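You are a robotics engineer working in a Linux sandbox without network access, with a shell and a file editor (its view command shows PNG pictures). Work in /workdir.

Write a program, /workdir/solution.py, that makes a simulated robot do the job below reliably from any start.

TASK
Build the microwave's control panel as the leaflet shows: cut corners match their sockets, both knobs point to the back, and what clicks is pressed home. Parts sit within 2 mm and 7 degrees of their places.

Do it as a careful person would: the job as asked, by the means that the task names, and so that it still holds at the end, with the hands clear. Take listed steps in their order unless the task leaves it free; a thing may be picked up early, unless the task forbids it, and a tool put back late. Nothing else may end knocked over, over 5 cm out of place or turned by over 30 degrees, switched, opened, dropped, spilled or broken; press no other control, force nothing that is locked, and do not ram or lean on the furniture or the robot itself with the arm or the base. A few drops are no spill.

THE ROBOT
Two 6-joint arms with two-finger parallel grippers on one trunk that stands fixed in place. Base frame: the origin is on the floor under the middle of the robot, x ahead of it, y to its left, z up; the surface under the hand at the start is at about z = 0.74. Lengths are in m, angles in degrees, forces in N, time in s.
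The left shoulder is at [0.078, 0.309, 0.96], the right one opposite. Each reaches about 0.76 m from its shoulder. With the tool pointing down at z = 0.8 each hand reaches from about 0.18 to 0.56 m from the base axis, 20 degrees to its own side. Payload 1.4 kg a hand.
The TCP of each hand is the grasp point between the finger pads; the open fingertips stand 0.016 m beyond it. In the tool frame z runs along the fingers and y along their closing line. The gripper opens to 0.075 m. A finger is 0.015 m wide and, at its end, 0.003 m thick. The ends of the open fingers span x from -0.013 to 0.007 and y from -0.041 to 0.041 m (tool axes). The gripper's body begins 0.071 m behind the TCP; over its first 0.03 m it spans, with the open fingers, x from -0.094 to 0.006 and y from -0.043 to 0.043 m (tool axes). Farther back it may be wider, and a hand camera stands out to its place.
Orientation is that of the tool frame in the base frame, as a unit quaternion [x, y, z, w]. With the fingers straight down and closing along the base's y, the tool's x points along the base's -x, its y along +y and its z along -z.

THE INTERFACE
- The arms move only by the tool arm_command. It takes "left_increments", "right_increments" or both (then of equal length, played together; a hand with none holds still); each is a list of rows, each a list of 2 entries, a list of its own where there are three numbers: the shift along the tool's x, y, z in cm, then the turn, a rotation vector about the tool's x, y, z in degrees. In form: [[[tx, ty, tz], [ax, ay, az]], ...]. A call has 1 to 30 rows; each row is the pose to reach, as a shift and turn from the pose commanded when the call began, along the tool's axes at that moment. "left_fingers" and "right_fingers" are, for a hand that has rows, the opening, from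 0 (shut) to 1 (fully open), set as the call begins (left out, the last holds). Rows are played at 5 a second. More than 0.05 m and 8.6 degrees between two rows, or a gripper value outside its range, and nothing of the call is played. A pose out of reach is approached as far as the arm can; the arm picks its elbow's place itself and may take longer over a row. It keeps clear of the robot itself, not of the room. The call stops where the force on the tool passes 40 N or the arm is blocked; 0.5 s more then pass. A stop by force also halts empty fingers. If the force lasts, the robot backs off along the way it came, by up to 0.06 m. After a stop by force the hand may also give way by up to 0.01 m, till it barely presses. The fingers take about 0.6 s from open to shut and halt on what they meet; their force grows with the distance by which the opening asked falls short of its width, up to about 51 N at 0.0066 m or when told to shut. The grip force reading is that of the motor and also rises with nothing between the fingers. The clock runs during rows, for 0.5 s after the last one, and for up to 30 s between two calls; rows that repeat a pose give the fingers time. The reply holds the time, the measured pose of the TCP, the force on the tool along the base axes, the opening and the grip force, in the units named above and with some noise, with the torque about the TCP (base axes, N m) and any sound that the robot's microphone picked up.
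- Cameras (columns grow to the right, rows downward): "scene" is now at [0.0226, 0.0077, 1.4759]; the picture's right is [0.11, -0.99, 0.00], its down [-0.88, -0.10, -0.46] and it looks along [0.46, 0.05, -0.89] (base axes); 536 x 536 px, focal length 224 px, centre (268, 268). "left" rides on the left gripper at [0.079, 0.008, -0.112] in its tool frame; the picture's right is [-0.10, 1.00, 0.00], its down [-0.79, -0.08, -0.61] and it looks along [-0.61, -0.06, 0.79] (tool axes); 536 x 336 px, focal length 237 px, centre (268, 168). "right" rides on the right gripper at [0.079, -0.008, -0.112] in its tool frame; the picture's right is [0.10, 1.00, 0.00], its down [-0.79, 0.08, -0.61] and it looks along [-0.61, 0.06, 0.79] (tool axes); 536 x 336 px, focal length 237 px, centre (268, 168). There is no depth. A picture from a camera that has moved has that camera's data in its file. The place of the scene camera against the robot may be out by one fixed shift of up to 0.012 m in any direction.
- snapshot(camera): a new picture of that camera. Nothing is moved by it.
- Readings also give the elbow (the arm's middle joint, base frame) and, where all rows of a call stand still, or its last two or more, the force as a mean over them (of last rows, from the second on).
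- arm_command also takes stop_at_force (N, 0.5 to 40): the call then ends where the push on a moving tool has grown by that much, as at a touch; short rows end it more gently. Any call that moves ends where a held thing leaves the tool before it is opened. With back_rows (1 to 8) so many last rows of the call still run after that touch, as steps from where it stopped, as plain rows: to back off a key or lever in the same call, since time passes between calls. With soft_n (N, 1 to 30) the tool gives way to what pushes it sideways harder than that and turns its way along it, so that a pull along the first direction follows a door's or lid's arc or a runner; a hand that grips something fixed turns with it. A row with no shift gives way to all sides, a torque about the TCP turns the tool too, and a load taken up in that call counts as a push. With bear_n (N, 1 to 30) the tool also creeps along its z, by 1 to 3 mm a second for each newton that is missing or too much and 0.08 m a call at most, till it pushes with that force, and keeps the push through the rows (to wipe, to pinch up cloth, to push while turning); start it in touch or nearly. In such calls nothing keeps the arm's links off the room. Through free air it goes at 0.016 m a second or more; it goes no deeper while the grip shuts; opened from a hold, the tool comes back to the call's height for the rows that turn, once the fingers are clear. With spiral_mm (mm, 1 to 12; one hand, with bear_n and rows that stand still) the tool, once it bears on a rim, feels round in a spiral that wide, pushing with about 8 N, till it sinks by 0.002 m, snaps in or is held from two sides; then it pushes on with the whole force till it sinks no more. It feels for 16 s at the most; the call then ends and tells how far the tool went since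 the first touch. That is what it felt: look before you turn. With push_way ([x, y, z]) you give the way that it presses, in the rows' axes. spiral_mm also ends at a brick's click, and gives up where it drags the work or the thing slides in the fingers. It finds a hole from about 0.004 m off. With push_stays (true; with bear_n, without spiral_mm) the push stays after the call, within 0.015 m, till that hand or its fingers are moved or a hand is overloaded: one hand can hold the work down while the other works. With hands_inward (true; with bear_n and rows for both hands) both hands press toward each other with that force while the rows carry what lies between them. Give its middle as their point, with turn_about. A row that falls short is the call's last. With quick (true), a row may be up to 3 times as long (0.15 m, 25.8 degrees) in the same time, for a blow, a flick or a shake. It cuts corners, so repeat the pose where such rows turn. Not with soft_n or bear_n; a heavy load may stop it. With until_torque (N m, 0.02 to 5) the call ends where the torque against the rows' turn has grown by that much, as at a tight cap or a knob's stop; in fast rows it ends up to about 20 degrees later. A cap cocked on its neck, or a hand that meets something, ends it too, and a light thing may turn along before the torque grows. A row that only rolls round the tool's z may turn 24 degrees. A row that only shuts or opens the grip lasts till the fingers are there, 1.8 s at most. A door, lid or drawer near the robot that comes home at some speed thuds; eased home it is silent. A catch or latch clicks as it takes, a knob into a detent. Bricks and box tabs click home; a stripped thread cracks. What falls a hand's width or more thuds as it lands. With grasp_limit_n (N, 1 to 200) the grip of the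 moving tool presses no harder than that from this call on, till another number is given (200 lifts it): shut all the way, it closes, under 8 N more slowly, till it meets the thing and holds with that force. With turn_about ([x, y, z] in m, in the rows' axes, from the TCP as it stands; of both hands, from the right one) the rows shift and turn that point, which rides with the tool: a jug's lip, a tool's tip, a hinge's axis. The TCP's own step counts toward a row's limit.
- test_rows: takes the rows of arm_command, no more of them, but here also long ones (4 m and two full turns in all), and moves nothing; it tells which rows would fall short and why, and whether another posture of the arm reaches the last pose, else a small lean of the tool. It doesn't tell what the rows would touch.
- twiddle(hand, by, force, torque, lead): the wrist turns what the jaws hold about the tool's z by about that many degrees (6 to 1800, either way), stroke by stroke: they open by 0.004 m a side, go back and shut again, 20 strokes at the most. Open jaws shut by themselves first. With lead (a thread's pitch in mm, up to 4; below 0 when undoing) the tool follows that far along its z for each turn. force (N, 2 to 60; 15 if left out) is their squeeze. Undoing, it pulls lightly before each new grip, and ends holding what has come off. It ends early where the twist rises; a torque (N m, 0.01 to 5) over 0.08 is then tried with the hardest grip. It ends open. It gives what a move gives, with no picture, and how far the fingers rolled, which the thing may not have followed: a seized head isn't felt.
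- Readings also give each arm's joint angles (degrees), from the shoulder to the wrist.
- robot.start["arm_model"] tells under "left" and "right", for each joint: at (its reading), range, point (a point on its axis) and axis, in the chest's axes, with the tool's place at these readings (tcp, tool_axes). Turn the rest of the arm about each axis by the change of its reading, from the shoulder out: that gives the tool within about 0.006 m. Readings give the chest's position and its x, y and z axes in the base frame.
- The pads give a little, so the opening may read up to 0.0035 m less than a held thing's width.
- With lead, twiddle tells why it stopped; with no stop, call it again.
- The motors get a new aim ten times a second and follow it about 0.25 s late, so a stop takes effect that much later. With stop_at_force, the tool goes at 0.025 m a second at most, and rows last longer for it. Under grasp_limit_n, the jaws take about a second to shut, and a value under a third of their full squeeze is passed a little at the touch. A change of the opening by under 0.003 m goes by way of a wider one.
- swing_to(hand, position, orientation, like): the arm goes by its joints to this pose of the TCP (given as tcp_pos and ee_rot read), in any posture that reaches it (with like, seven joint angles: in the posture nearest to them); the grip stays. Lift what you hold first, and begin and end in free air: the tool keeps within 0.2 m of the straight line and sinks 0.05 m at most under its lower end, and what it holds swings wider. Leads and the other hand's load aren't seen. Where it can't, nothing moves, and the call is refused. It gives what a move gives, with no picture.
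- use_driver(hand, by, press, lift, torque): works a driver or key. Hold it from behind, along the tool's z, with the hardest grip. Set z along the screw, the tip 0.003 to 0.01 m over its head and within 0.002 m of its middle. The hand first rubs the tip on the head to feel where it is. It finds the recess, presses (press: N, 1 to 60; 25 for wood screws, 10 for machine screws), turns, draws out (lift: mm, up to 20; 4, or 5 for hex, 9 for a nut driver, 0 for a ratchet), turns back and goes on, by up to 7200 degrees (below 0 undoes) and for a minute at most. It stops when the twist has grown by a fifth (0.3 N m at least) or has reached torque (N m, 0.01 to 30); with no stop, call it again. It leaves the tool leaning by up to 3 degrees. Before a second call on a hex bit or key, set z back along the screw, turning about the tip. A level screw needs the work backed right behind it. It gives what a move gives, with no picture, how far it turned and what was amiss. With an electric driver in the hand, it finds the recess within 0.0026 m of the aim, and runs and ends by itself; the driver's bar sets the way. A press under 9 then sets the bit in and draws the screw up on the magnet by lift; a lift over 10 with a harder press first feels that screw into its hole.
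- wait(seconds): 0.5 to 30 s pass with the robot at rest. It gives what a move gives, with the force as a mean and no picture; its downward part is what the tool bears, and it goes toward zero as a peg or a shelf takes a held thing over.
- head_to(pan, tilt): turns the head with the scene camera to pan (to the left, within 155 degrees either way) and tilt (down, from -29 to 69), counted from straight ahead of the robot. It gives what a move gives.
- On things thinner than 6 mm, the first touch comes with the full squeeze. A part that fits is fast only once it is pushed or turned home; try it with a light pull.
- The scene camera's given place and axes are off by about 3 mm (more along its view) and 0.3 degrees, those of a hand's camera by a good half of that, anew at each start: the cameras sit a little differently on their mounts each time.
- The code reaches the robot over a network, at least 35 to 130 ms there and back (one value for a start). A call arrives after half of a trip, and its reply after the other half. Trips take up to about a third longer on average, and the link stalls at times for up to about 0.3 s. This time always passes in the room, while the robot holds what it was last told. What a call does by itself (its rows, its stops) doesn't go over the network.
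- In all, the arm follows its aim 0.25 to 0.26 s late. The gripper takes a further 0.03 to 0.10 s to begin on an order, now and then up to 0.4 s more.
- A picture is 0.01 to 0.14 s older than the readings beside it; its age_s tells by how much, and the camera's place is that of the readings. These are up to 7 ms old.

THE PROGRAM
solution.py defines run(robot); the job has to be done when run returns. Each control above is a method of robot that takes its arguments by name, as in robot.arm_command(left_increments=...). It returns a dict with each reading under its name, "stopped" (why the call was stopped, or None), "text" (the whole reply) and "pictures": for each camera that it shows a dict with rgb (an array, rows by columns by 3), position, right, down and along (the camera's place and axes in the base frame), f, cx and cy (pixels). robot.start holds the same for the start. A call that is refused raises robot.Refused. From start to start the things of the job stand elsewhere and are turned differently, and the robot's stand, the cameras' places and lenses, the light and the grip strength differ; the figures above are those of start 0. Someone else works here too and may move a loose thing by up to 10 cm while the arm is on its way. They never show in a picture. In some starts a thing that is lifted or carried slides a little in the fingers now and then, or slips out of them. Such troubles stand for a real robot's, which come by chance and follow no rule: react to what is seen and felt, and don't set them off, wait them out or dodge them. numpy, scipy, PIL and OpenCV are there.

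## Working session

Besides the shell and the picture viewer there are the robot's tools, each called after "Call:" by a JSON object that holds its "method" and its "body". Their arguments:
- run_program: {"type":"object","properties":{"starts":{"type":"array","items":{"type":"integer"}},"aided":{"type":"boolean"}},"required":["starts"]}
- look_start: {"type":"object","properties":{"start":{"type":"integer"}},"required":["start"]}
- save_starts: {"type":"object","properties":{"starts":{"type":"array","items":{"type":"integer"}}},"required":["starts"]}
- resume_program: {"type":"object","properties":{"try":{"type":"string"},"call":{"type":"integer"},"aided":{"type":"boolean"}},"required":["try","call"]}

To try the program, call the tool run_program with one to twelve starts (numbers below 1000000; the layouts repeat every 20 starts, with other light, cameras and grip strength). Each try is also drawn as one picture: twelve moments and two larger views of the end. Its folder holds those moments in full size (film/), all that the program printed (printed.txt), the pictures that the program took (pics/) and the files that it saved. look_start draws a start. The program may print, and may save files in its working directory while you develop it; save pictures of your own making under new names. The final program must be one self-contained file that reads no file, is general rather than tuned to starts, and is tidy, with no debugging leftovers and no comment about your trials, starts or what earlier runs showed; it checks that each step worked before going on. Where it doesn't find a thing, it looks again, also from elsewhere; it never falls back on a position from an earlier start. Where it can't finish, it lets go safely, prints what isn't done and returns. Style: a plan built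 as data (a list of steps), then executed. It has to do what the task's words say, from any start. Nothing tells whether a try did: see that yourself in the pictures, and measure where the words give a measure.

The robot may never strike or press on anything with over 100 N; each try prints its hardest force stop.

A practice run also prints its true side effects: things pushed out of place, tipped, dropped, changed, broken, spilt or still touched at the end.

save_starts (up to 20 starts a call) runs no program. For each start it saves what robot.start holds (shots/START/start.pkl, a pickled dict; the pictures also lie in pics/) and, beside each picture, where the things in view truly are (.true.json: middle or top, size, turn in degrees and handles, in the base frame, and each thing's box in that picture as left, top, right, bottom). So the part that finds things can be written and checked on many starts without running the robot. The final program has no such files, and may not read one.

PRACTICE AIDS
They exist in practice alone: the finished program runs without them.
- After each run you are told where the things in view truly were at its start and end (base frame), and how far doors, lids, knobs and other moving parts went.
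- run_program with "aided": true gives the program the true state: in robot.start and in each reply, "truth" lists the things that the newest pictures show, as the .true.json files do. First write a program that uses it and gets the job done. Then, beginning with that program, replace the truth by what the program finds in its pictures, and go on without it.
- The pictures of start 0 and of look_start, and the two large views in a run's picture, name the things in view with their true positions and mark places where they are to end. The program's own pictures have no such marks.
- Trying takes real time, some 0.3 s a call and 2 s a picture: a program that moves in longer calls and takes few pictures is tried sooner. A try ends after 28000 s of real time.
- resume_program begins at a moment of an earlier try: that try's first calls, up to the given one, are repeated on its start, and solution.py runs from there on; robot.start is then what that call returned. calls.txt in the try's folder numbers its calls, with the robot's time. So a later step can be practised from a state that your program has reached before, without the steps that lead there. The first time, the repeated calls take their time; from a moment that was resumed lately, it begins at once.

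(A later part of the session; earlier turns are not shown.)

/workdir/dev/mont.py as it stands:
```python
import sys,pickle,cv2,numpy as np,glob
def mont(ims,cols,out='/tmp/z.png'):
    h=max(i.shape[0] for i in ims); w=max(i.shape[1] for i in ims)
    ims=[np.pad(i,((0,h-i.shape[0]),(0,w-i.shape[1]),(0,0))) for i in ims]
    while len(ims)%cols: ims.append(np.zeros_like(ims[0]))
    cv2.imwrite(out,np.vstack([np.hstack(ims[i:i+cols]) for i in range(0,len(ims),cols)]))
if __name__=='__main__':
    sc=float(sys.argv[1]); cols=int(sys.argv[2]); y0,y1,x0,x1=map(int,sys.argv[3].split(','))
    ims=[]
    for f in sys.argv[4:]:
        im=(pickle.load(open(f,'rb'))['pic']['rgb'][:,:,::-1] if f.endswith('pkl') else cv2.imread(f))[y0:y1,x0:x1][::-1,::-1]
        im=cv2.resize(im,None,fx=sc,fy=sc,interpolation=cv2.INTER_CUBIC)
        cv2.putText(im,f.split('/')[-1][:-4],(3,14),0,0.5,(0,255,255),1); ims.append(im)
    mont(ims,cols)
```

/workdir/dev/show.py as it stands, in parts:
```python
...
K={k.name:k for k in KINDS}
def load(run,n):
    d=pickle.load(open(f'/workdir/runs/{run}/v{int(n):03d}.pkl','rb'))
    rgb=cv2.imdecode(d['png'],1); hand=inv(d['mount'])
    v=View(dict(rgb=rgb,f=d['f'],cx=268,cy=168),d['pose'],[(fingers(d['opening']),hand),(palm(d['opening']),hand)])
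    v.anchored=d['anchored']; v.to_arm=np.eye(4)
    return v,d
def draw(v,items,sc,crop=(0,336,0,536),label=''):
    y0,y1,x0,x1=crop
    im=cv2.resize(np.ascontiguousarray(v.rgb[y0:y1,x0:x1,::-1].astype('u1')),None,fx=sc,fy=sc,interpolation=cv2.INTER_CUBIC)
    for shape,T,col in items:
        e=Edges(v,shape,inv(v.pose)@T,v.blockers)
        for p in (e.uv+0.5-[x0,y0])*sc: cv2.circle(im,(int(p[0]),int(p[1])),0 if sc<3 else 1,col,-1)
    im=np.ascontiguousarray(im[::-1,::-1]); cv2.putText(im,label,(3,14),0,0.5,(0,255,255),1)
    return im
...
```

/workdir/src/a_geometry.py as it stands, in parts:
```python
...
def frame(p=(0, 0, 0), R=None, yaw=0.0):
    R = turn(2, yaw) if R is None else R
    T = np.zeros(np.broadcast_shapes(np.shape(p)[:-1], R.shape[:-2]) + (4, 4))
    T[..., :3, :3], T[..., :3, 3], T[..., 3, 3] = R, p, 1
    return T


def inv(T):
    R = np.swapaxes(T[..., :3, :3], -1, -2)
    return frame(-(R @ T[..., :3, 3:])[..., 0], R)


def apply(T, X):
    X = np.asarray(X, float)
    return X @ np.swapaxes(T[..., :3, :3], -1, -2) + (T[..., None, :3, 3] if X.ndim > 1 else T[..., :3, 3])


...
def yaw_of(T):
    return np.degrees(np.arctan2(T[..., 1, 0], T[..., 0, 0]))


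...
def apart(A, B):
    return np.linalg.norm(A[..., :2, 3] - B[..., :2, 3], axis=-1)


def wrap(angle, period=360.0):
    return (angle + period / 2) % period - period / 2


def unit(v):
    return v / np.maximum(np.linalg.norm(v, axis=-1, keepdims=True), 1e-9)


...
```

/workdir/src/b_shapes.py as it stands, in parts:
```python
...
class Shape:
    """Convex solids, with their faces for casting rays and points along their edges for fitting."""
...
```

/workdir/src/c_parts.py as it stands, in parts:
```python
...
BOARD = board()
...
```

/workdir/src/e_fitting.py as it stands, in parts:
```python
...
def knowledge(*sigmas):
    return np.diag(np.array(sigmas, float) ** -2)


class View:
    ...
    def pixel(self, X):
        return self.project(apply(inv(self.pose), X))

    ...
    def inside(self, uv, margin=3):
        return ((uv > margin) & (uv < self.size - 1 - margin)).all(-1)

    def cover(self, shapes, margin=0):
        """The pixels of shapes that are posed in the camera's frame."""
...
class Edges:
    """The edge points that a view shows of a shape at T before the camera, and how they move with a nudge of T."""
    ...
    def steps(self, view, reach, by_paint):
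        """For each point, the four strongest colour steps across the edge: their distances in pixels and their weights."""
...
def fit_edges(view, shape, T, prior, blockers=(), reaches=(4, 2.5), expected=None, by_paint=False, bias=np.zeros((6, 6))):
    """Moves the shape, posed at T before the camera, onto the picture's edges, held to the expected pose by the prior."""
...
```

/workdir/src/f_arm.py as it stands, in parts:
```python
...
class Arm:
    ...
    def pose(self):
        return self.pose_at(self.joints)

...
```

View /tmp/a.png

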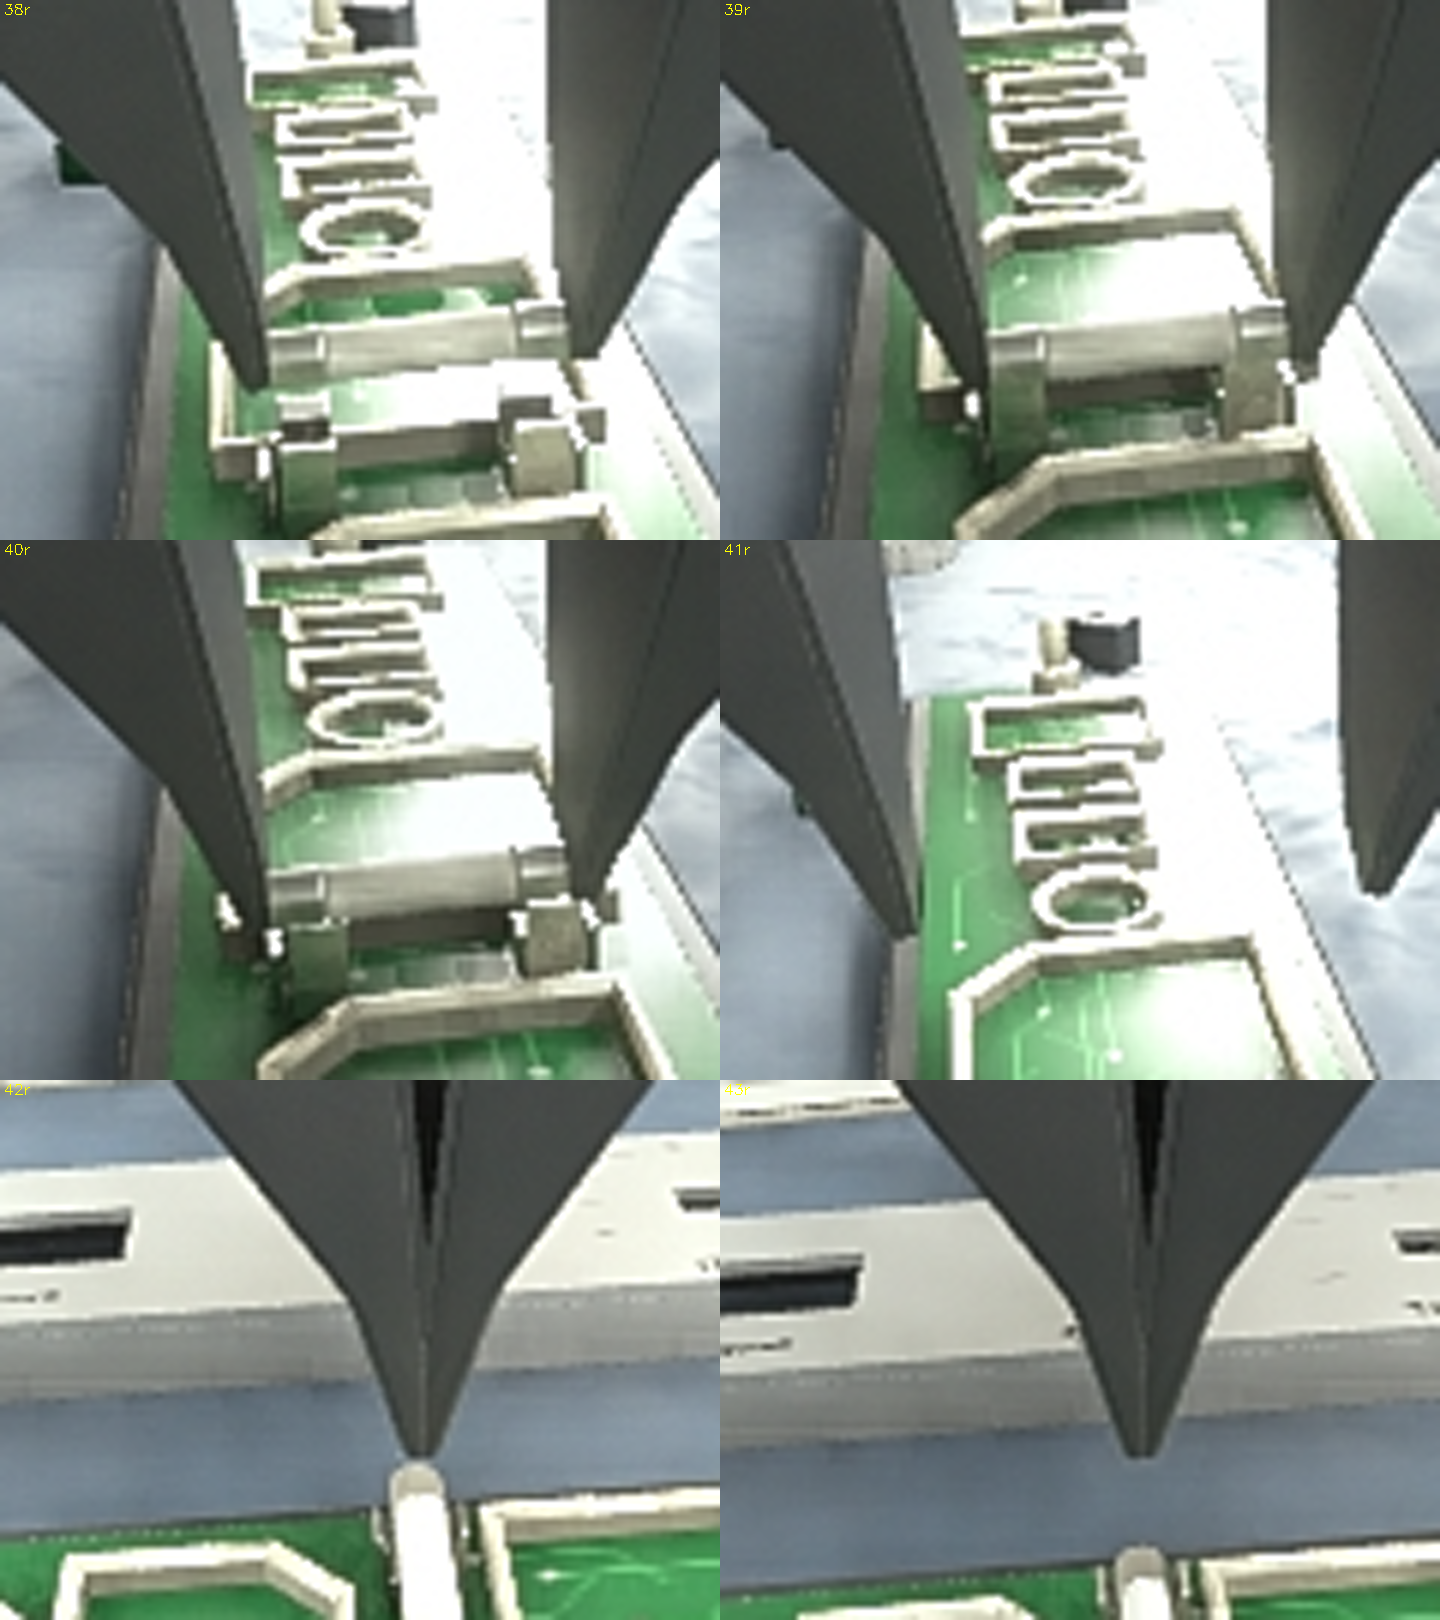

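```bash
cd /workdir && python3 - <<'E'
import sys,pickle,glob
sys.path[:0]=['/workdir','/workdir/dev']
from show import *
# views in run 021 where the clips are near and empty or with fuse
c=[]
for run,rng in (('021_start0',range(31,153)),('009_start0',range(1,31)),('009_start15',range(1,29)),('020_start0',range(31,60)),('018_start0',range(31,60))):
  for n in rng:
    try: v,d=load(run,n)
    except Exception: continue
    if d['board'] is None or not d['anchored']: continue
    p=apply(d['board'],[-18,0,8]); uv=v.pixel(p); dist=np.linalg.norm(p-v.pose[:3,3])
    if v.inside(uv,40) and not v.cover(v.blockers)[int(uv[1]),int(uv[0])]: c.append((dist,run,n,uv))
c.sort(key=lambda e:e[0])
ims=[]
for dist,run,n,uv in c[:15]:
    v,d=load(run,n); x,y=uv.astype(int)
    ims.append(draw(v,[],4.4,(y-36,y+36,x-36,x+36),f'{run[:3]} {n} {dist:.0f}'))
mont(ims,5)
E
```

```text
(no output)
```

View /tmp/z.png

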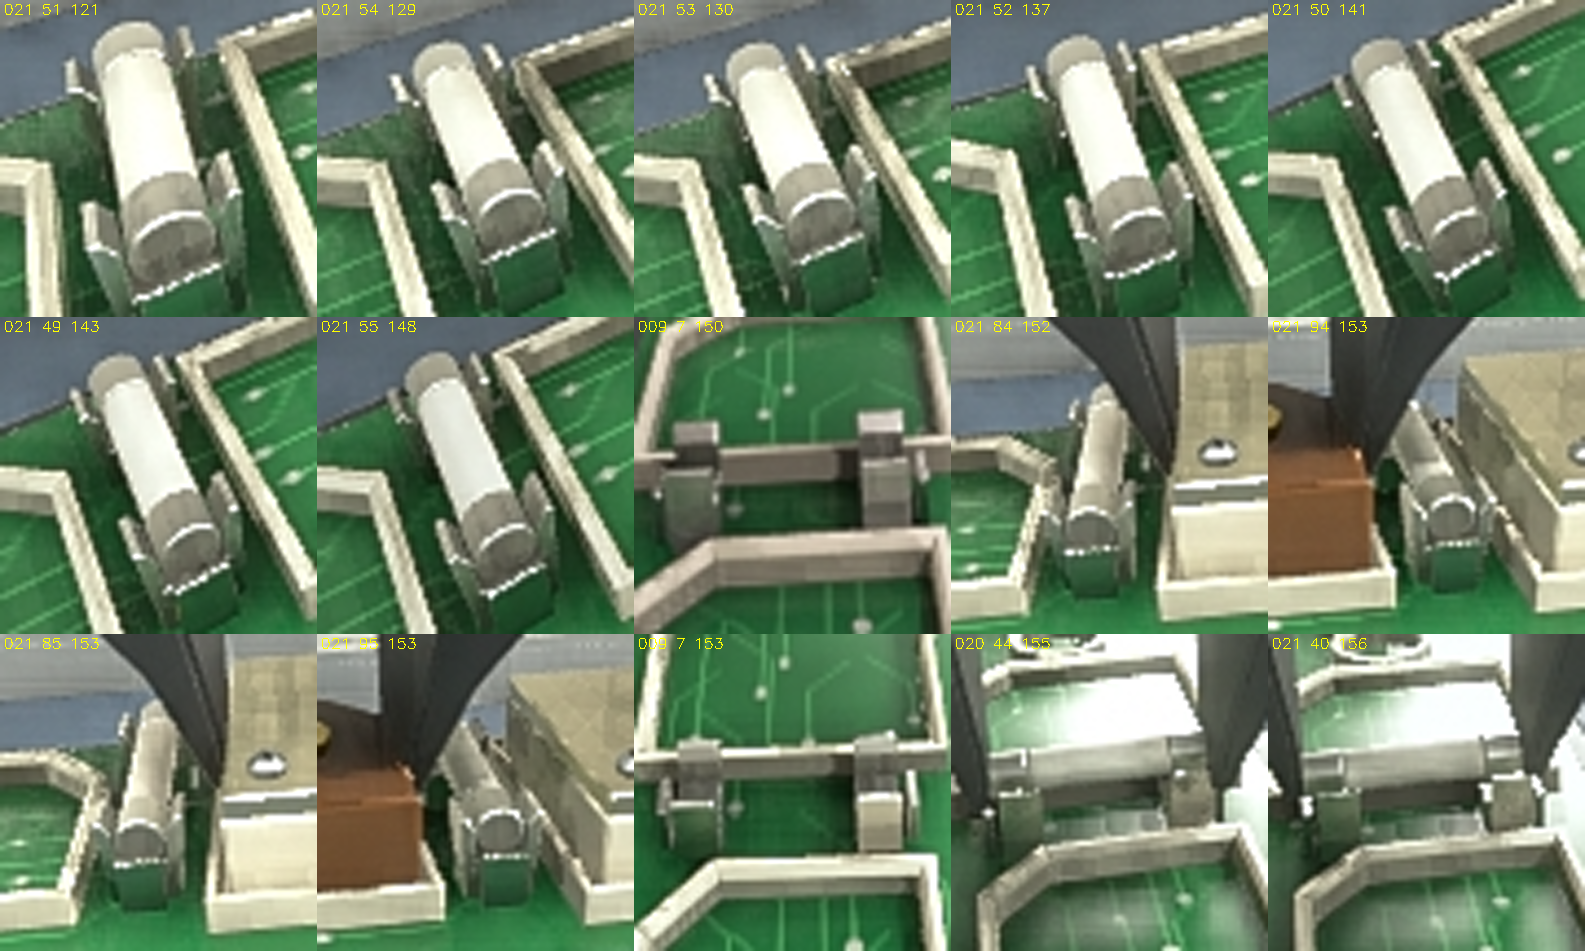

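```bash
cd /workdir && cat > dev/bias.py <<'E'
import sys
sys.path[:0]=['/workdir','/workdir/dev']
from show import *
S=BOARD.solids
sub=dict(base=Shape(S[:1],2.5),pcb=Shape(S[1:2],2.5),rims=Shape(S[2:],2.5))
run=sys.argv[1]
for n in map(int,sys.argv[2:]):
    v,d=load(run,n)
    if not d['anchored']: continue
    T=inv(v.pose)@d['board']
    things=[(k,P,f) for k,P,f in d['things'] if apart(P,d['board'])<260]
    bl=[(K[k].shape,inv(v.pose)@P) for k,P,f in things]
    e=Edges(v,BOARD,T,v.blockers+bl)
    at,w=e.steps(v,2.5,True)
    i=np.argmax(w*np.exp(-at**2/2),1); a=at[np.arange(len(at)),i]; ww=w[np.arange(len(at)),i]*np.exp(-a**2/2)
    X=BOARD.points[e.index]; t=BOARD.tangents[e.index]
    # residual in mm outward for groups
    out=[]
    for name,m in (('base top y',(abs(abs(X[:,1])-33.65)<.1)&(X[:,2]>-2)),('base foot y',(abs(abs(X[:,1])-33.65)<.1)&(X[:,2]<-16)),('pcb y',(abs(abs(X[:,1])-28.75)<.1)&(X[:,2]>-.1))):
        for s in (-1,1):
            mm=m&(np.sign(X[:,1])==s)&(ww>.2)&(abs(t[:,0])>.9)&(e.P[:,2]<200)
            out.append(np.sum(ww[mm]*a[mm]*e.J[mm,1]*s)/np.sum(ww[mm]*e.J[mm,1]**2) if mm.sum()>5 else np.nan)
    sight=unit(apply(inv(d['board']),v.pose@np.array([0,0,150,1.]))[:3] if False else (inv(d['board'])@v.pose)[:3,2])
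    r=[]
    m=(X[:,2]>-.1)&(abs(X[:,1])<27)
    pr=knowledge(5,5,5,1,1,1)
    mv=np.linalg.solve(e.J[m].T@(e.J[m]*ww[m,None])+pr,e.J[m].T@(ww[m]*a[m]))
    c=apply(inv(T),[0,0,150.]); sh=mv[:3]+np.cross(np.radians(mv[3:]),c)
    print(n,'head',int(yaw_of(v.pose@inv(d['mount'])@frame(yaw=180))),'outward',np.array(out),'rims only, shift in cam',T[:3,:3]@sh)
E
python3 dev/bias.py 021_start0 37 38 39 49 52 53 61 63 65 71 73 75 81 84 86 92 94 96 109 112 134 136 144 146
```

```text
37 head -92 outward [-0.08  0.37   nan   nan -0.04  0.09] rims only, shift in cam [ 0.45 -0.26  0.37]
38 head -92 outward [ 0.04  0.22   nan   nan -0.16  0.03] rims only, shift in cam [-0.04 -0.19  0.43]
39 head -93 outward [ 0.02  0.15   nan   nan -0.19  0.01] rims only, shift in cam [-0.03 -0.16  0.46]
49 head -31 outward [  nan -0.77  0.02   nan   nan  0.49] rims only, shift in cam [-0.28 -0.1  -0.36]
52 head -27 outward [  nan -0.51  0.04   nan   nan  0.5 ] rims only, shift in cam [-0.21 -0.06 -0.34]
53 head -31 outward [  nan -0.56  0.02   nan   nan  0.18] rims only, shift in cam [-0.17 -0.   -0.25]
61 head -90 outward [ 0.11  0.45   nan   nan -0.12  0.17] rims only, shift in cam [ 0.57 -0.59  0.91]
63 head -90 outward [ 0.11  0.26   nan   nan -0.18  0.06] rims only, shift in cam [ 0.02 -0.24  0.58]
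65 head -90 outward [ 0.14  0.45   nan   nan -0.04  0.21] rims only, shift in cam [ 0.54 -0.53  0.87]
71 head -89 outward [-0.07  0.22   nan   nan -0.22 -0.07] rims only, shift in cam [ 0.39 -0.78  1.59]
73 head -90 outward [-0.17  0.15   nan   nan   nan -0.11] rims only, shift in cam [-0.01 -0.32  0.78]
75 head -89 outward [ 0.01  0.18   nan   nan -0.18 -0.07] rims only, shift in cam [ 0.9  -0.4   0.82]
81 head -1 outward [  nan -0.34 -0.03   nan   nan -0.27] rims only, shift in cam [-0.08 -0.18 -0.67]
84 head -1 outward [  nan -0.4  -0.     nan   nan  0.24] rims only, shift in cam [-0.03 -0.02 -0.42]
86 head 0 outward [  nan -0.52  0.07   nan   nan  0.42] rims only, shift in cam [-0.02 -0.15 -0.7 ]
92 head -1 outward [  nan -0.44 -0.01   nan   nan  0.05] rims only, shift in cam [-0.09 -0.07 -0.8 ]
94 head -1 outward [  nan -0.43 -0.05   nan   nan  0.29] rims only, shift in cam [-0.09  0.08 -0.63]
96 head -1 outward [  nan -0.43  0.03   nan   nan  0.32] rims only, shift in cam [-0.14 -0.09 -1.13]
109 head -1 outward [  nan -0.43  0.14   nan   nan  0.46] rims only, shift in cam [ 0.05 -0.1  -0.42]
112 head -1 outward [  nan -0.38  0.06   nan   nan  0.32] rims only, shift in cam [ 0.04  0.01 -0.35]
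134 head 89 outward [ 0.15   nan   nan   nan -0.2   0.12] rims only, shift in cam [-0.12 -0.35  0.67]
136 head 89 outward [ 0.09  0.14   nan   nan -0.17  0.04] rims only, shift in cam [-0.02 -0.23  0.71]
144 head 0 outward [  nan -0.37  0.11   nan   nan  0.42] rims only, shift in cam [ 0.09 -0.13 -0.68]
146 head -1 outward [  nan -0.35  0.05   nan   nan  0.38] rims only, shift in cam [ 0.01  0.06 -0.63]
```

```bash
cd /workdir && sed -n '/PICK display/,/AFTER/p' runs/021_start0/log.txt | grep -v "settle\|way\|CHECK" | cut -c1-170 | head -40; sed -n '/PICK timer/,/AFTER/p' runs/021_start0/log.txt | grep "track\|in hand\|inspect" | cut -c1-170
```

```text
c183 v65 PICK display module [503.47 205.47] -109.20 left cost 0.01 width 28 opening 48.00 pitch 16.00 heading -109.21
c186 v65 anchor left 16 0 0.57 296 [-1.29 0.13 0.79 -0.00 -0.05 -0.30]
c186 v66   recognise display module [0.33 -0.42 -0.61 0.08 0.08 0.95] 0.84 [0.33 0.78 0.33]
c186 v66   inspect [502.97 205.29 -0.76] -108.25 0.84 [[module [496.00 216.00 749.00] [740.00 758.00] -107.00 0]]
c188 v67   track [0.32 -0.47 -0.57 0.59 -0.10 0.18] 0.83 z -0.87 tool [-3.20 1.75 -14.95 0.98 0.22 0.25]
c190 v68   track [0.43 0.04 -0.08 0.29 0.01 0.15] 0.83 z -0.94 tool [1.50 -0.36 0.31 1.34 0.29 -0.38]
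c191 v68   gripped 27.20 50.60
c192 v69   track [0.38 -0.47 0.02 0.02 0.17 -0.75] 0.84 z -0.93 tool [1.34 0.73 1.75 1.05 0.03 -1.08]
c194 v70   in hand [-0.04 0.00 0.08 -0.04 0.23 0.03] 0.84 opening 27.20
c198 v70 anchor left 17 0 0.58 806 [-0.69 -0.05 0.92 -0.20 -0.01 -0.28]
c198 v71   in hand [-0.11 0.07 0.08 0.24 0.19 -0.16] 0.83 opening 27.20
c198 v71   MISS True [-0.06 0.12 20.57 0.46 0.04 0.12] [[module [506.00 96.00 787.00] [778.00 796.00] -89.00 1]]
c204 v71 anchor left 18 0 0.61 696 [-0.48 0.36 0.98 -0.19 -0.08 -0.51]
c204 v72   in hand [0.04 0.05 -0.03 0.07 -0.21 0.20] 0.82 opening 27.20
c204 v72   MISS True [-0.37 1.27 3.23 0.24 -0.29 0.19] [[module [506.00 98.00 782.00] [769.00 794.00] -90.00 8]]
c205 v72 TEXT [heard: snap]
c206 v72 anchor left 18 0 0.59 594 [-0.66 -0.18 0.49 -0.15 0.04 -0.41]
c206 v73   in hand [0.26 0.03 -0.00 0.41 0.26 -0.01] 0.83 opening 27.20
c206 v73   MISS True [2.25 -0.46 -1.49 0.70 0.06 -0.33] [[module [505.00 94.00 765.00] [756.00 774.00] -90.00 1]]
c207 v73 TEXT [heard: pop]
c208 v73 anchor left 18 0 0.60 619 [-0.65 -0.15 0.41 -0.14 -0.03 -0.47]
c208 v74   in hand [0.10 -0.00 -0.08 0.11 0.02 -0.05] 0.82 opening 27.20
c208 v74   MISS True [2.32 -0.49 -1.18 0.20 -0.25 -0.25] [[module [505.00 94.00 765.00] [756.00 775.00] -90.00 1]]
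c211 v74 anchor left 18 0 0.59 1077 [-0.42 -0.54 1.21 -0.26 0.16 -0.12]
c211 v75   AFTER [0.70 -0.49 0.29 1.75 0.56 -0.20] 0.81 [[module [505.00 94.00 766.00] [757.00 775.00] -90.00 0]]
c215 v76   inspect [358.98 342.34 -0.08] -67.06 0.85 [[ timer [347.00 347.00 758.00] [740.00 775.00] -66.00 0]]
c217 v77   track [0.75 0.21 0.10 0.38 0.08 -0.23] 0.85 z -0.57 tool [-5.52 1.47 -11.58 0.17 0.77 -0.18]
c219 v78   track [0.32 0.04 -0.00 0.17 0.03 -0.09] 0.86 z -0.57 tool [0.76 1.17 -0.72 0.16 0.94 -0.27]
c221 v79   track [-0.20 -0.04 0.03 0.08 0.10 -0.28] 0.85 z -0.55 tool [0.61 -0.15 -0.57 0.08 0.62 -0.37]
c223 v80   in hand [0.05 -0.24 0.01 0.00 -0.11 0.01] 0.85 opening 40.90
c227 v81   in hand [-0.01 -0.20 0.16 0.18 -0.10 -0.04] 0.83 opening 40.90
c233 v82   in hand [-0.03 -0.28 0.10 0.02 0.03 0.04] 0.84 opening 40.90
c235 v83   in hand [-0.04 -0.22 0.13 0.01 0.09 0.19] 0.85 opening 40.90
c237 v84   in hand [-0.02 0.49 0.21 -0.62 -0.04 -0.23] 0.83 opening 40.90
c239 v85   in hand [0.01 0.18 -0.09 -0.17 0.03 -0.09] 0.85 opening 40.90
```

```bash
cd /workdir && cat > dev/bias2.py <<'E'
import sys
sys.path[:0]=['/workdir','/workdir/dev']
from show import *
run=sys.argv[1]
res={}
for n in range(40,153):
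    v,d=load(run,n)
    if not d['anchored']: continue
    things=[(k,P,f) for k,P,f in d['things'] if apart(P,d['board'])<260]
    for k,P,f in things:
        if not f or k=='line fuse' or k=='fuse': continue
        T=inv(v.pose)@P
        if T[2,3]>200 or not v.inside(v.pixel(P[:3,3]),30): continue
        bl=[(K[k2].shape,inv(v.pose)@P2) for k2,P2,f2 in things if P2 is not P]+[(Shape(BOARD.solids[2:],0),inv(v.pose)@d['board'])]
        fit=fit_edges(v,K[k].shape,T,knowledge(5,5,5,1,1,1),bl,(2.5,2))
        if fit.count<60: continue
        c=np.array([0,0,8.]); sh=apply(fit.pose,c)-apply(T,c); s=unit(apply(T,c)); r=unit(np.cross([0,1,0],s)); dn=np.cross(s,r)
        res.setdefault((k,abs(wrap(yaw_of(v.pose@inv(d['mount'])@frame(yaw=180)),180))>45),[]).append([sh@r,sh@dn,sh@s,fit.support,T[2,3]])
for k,r in sorted(res.items()): print(k,len(r),np.median(r,0),np.std(r,0)[:3])
E
python3 dev/bias2.py 021_start0
```

```text
('buzzer', np.False_) 18 [  0.44   1.55   3.26   0.83 166.7 ] [0.54 0.26 1.61]
('buzzer', np.True_) 3 [  0.63   1.39   3.23   0.8  181.27] [0.59 0.14 3.97]
('display module', np.False_) 13 [  0.77   0.94  -0.08   0.85 155.1 ] [0.55 0.4  3.31]
('display module', np.True_) 1 [ -0.78   1.     3.49   0.82 171.33] [0. 0. 0.]
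('door plunger', np.False_) 1 [ -0.32  -0.23   0.25   0.83 174.01] [0. 0. 0.]
('microswitch', np.False_) 11 [  0.41   0.46   2.96   0.83 171.52] [0.11 0.17 1.95]
('microswitch', np.True_) 5 [ -0.05   0.26  -1.61   0.81 173.63] [0.07 0.18 1.53]
('relay', np.False_) 17 [  0.41   0.34  -0.86   0.86 159.49] [0.42 0.43 1.03]
('relay', np.True_) 3 [  0.44  -0.12   1.36   0.85 185.19] [0.28 0.17 2.6 ]
('selector', np.False_) 10 [  0.55   0.45   0.97   0.8  179.72] [0.24 0.08 0.5 ]
('timer', np.False_) 17 [  0.18   0.43   1.49   0.8  165.42] [0.3  0.13 0.75]
```

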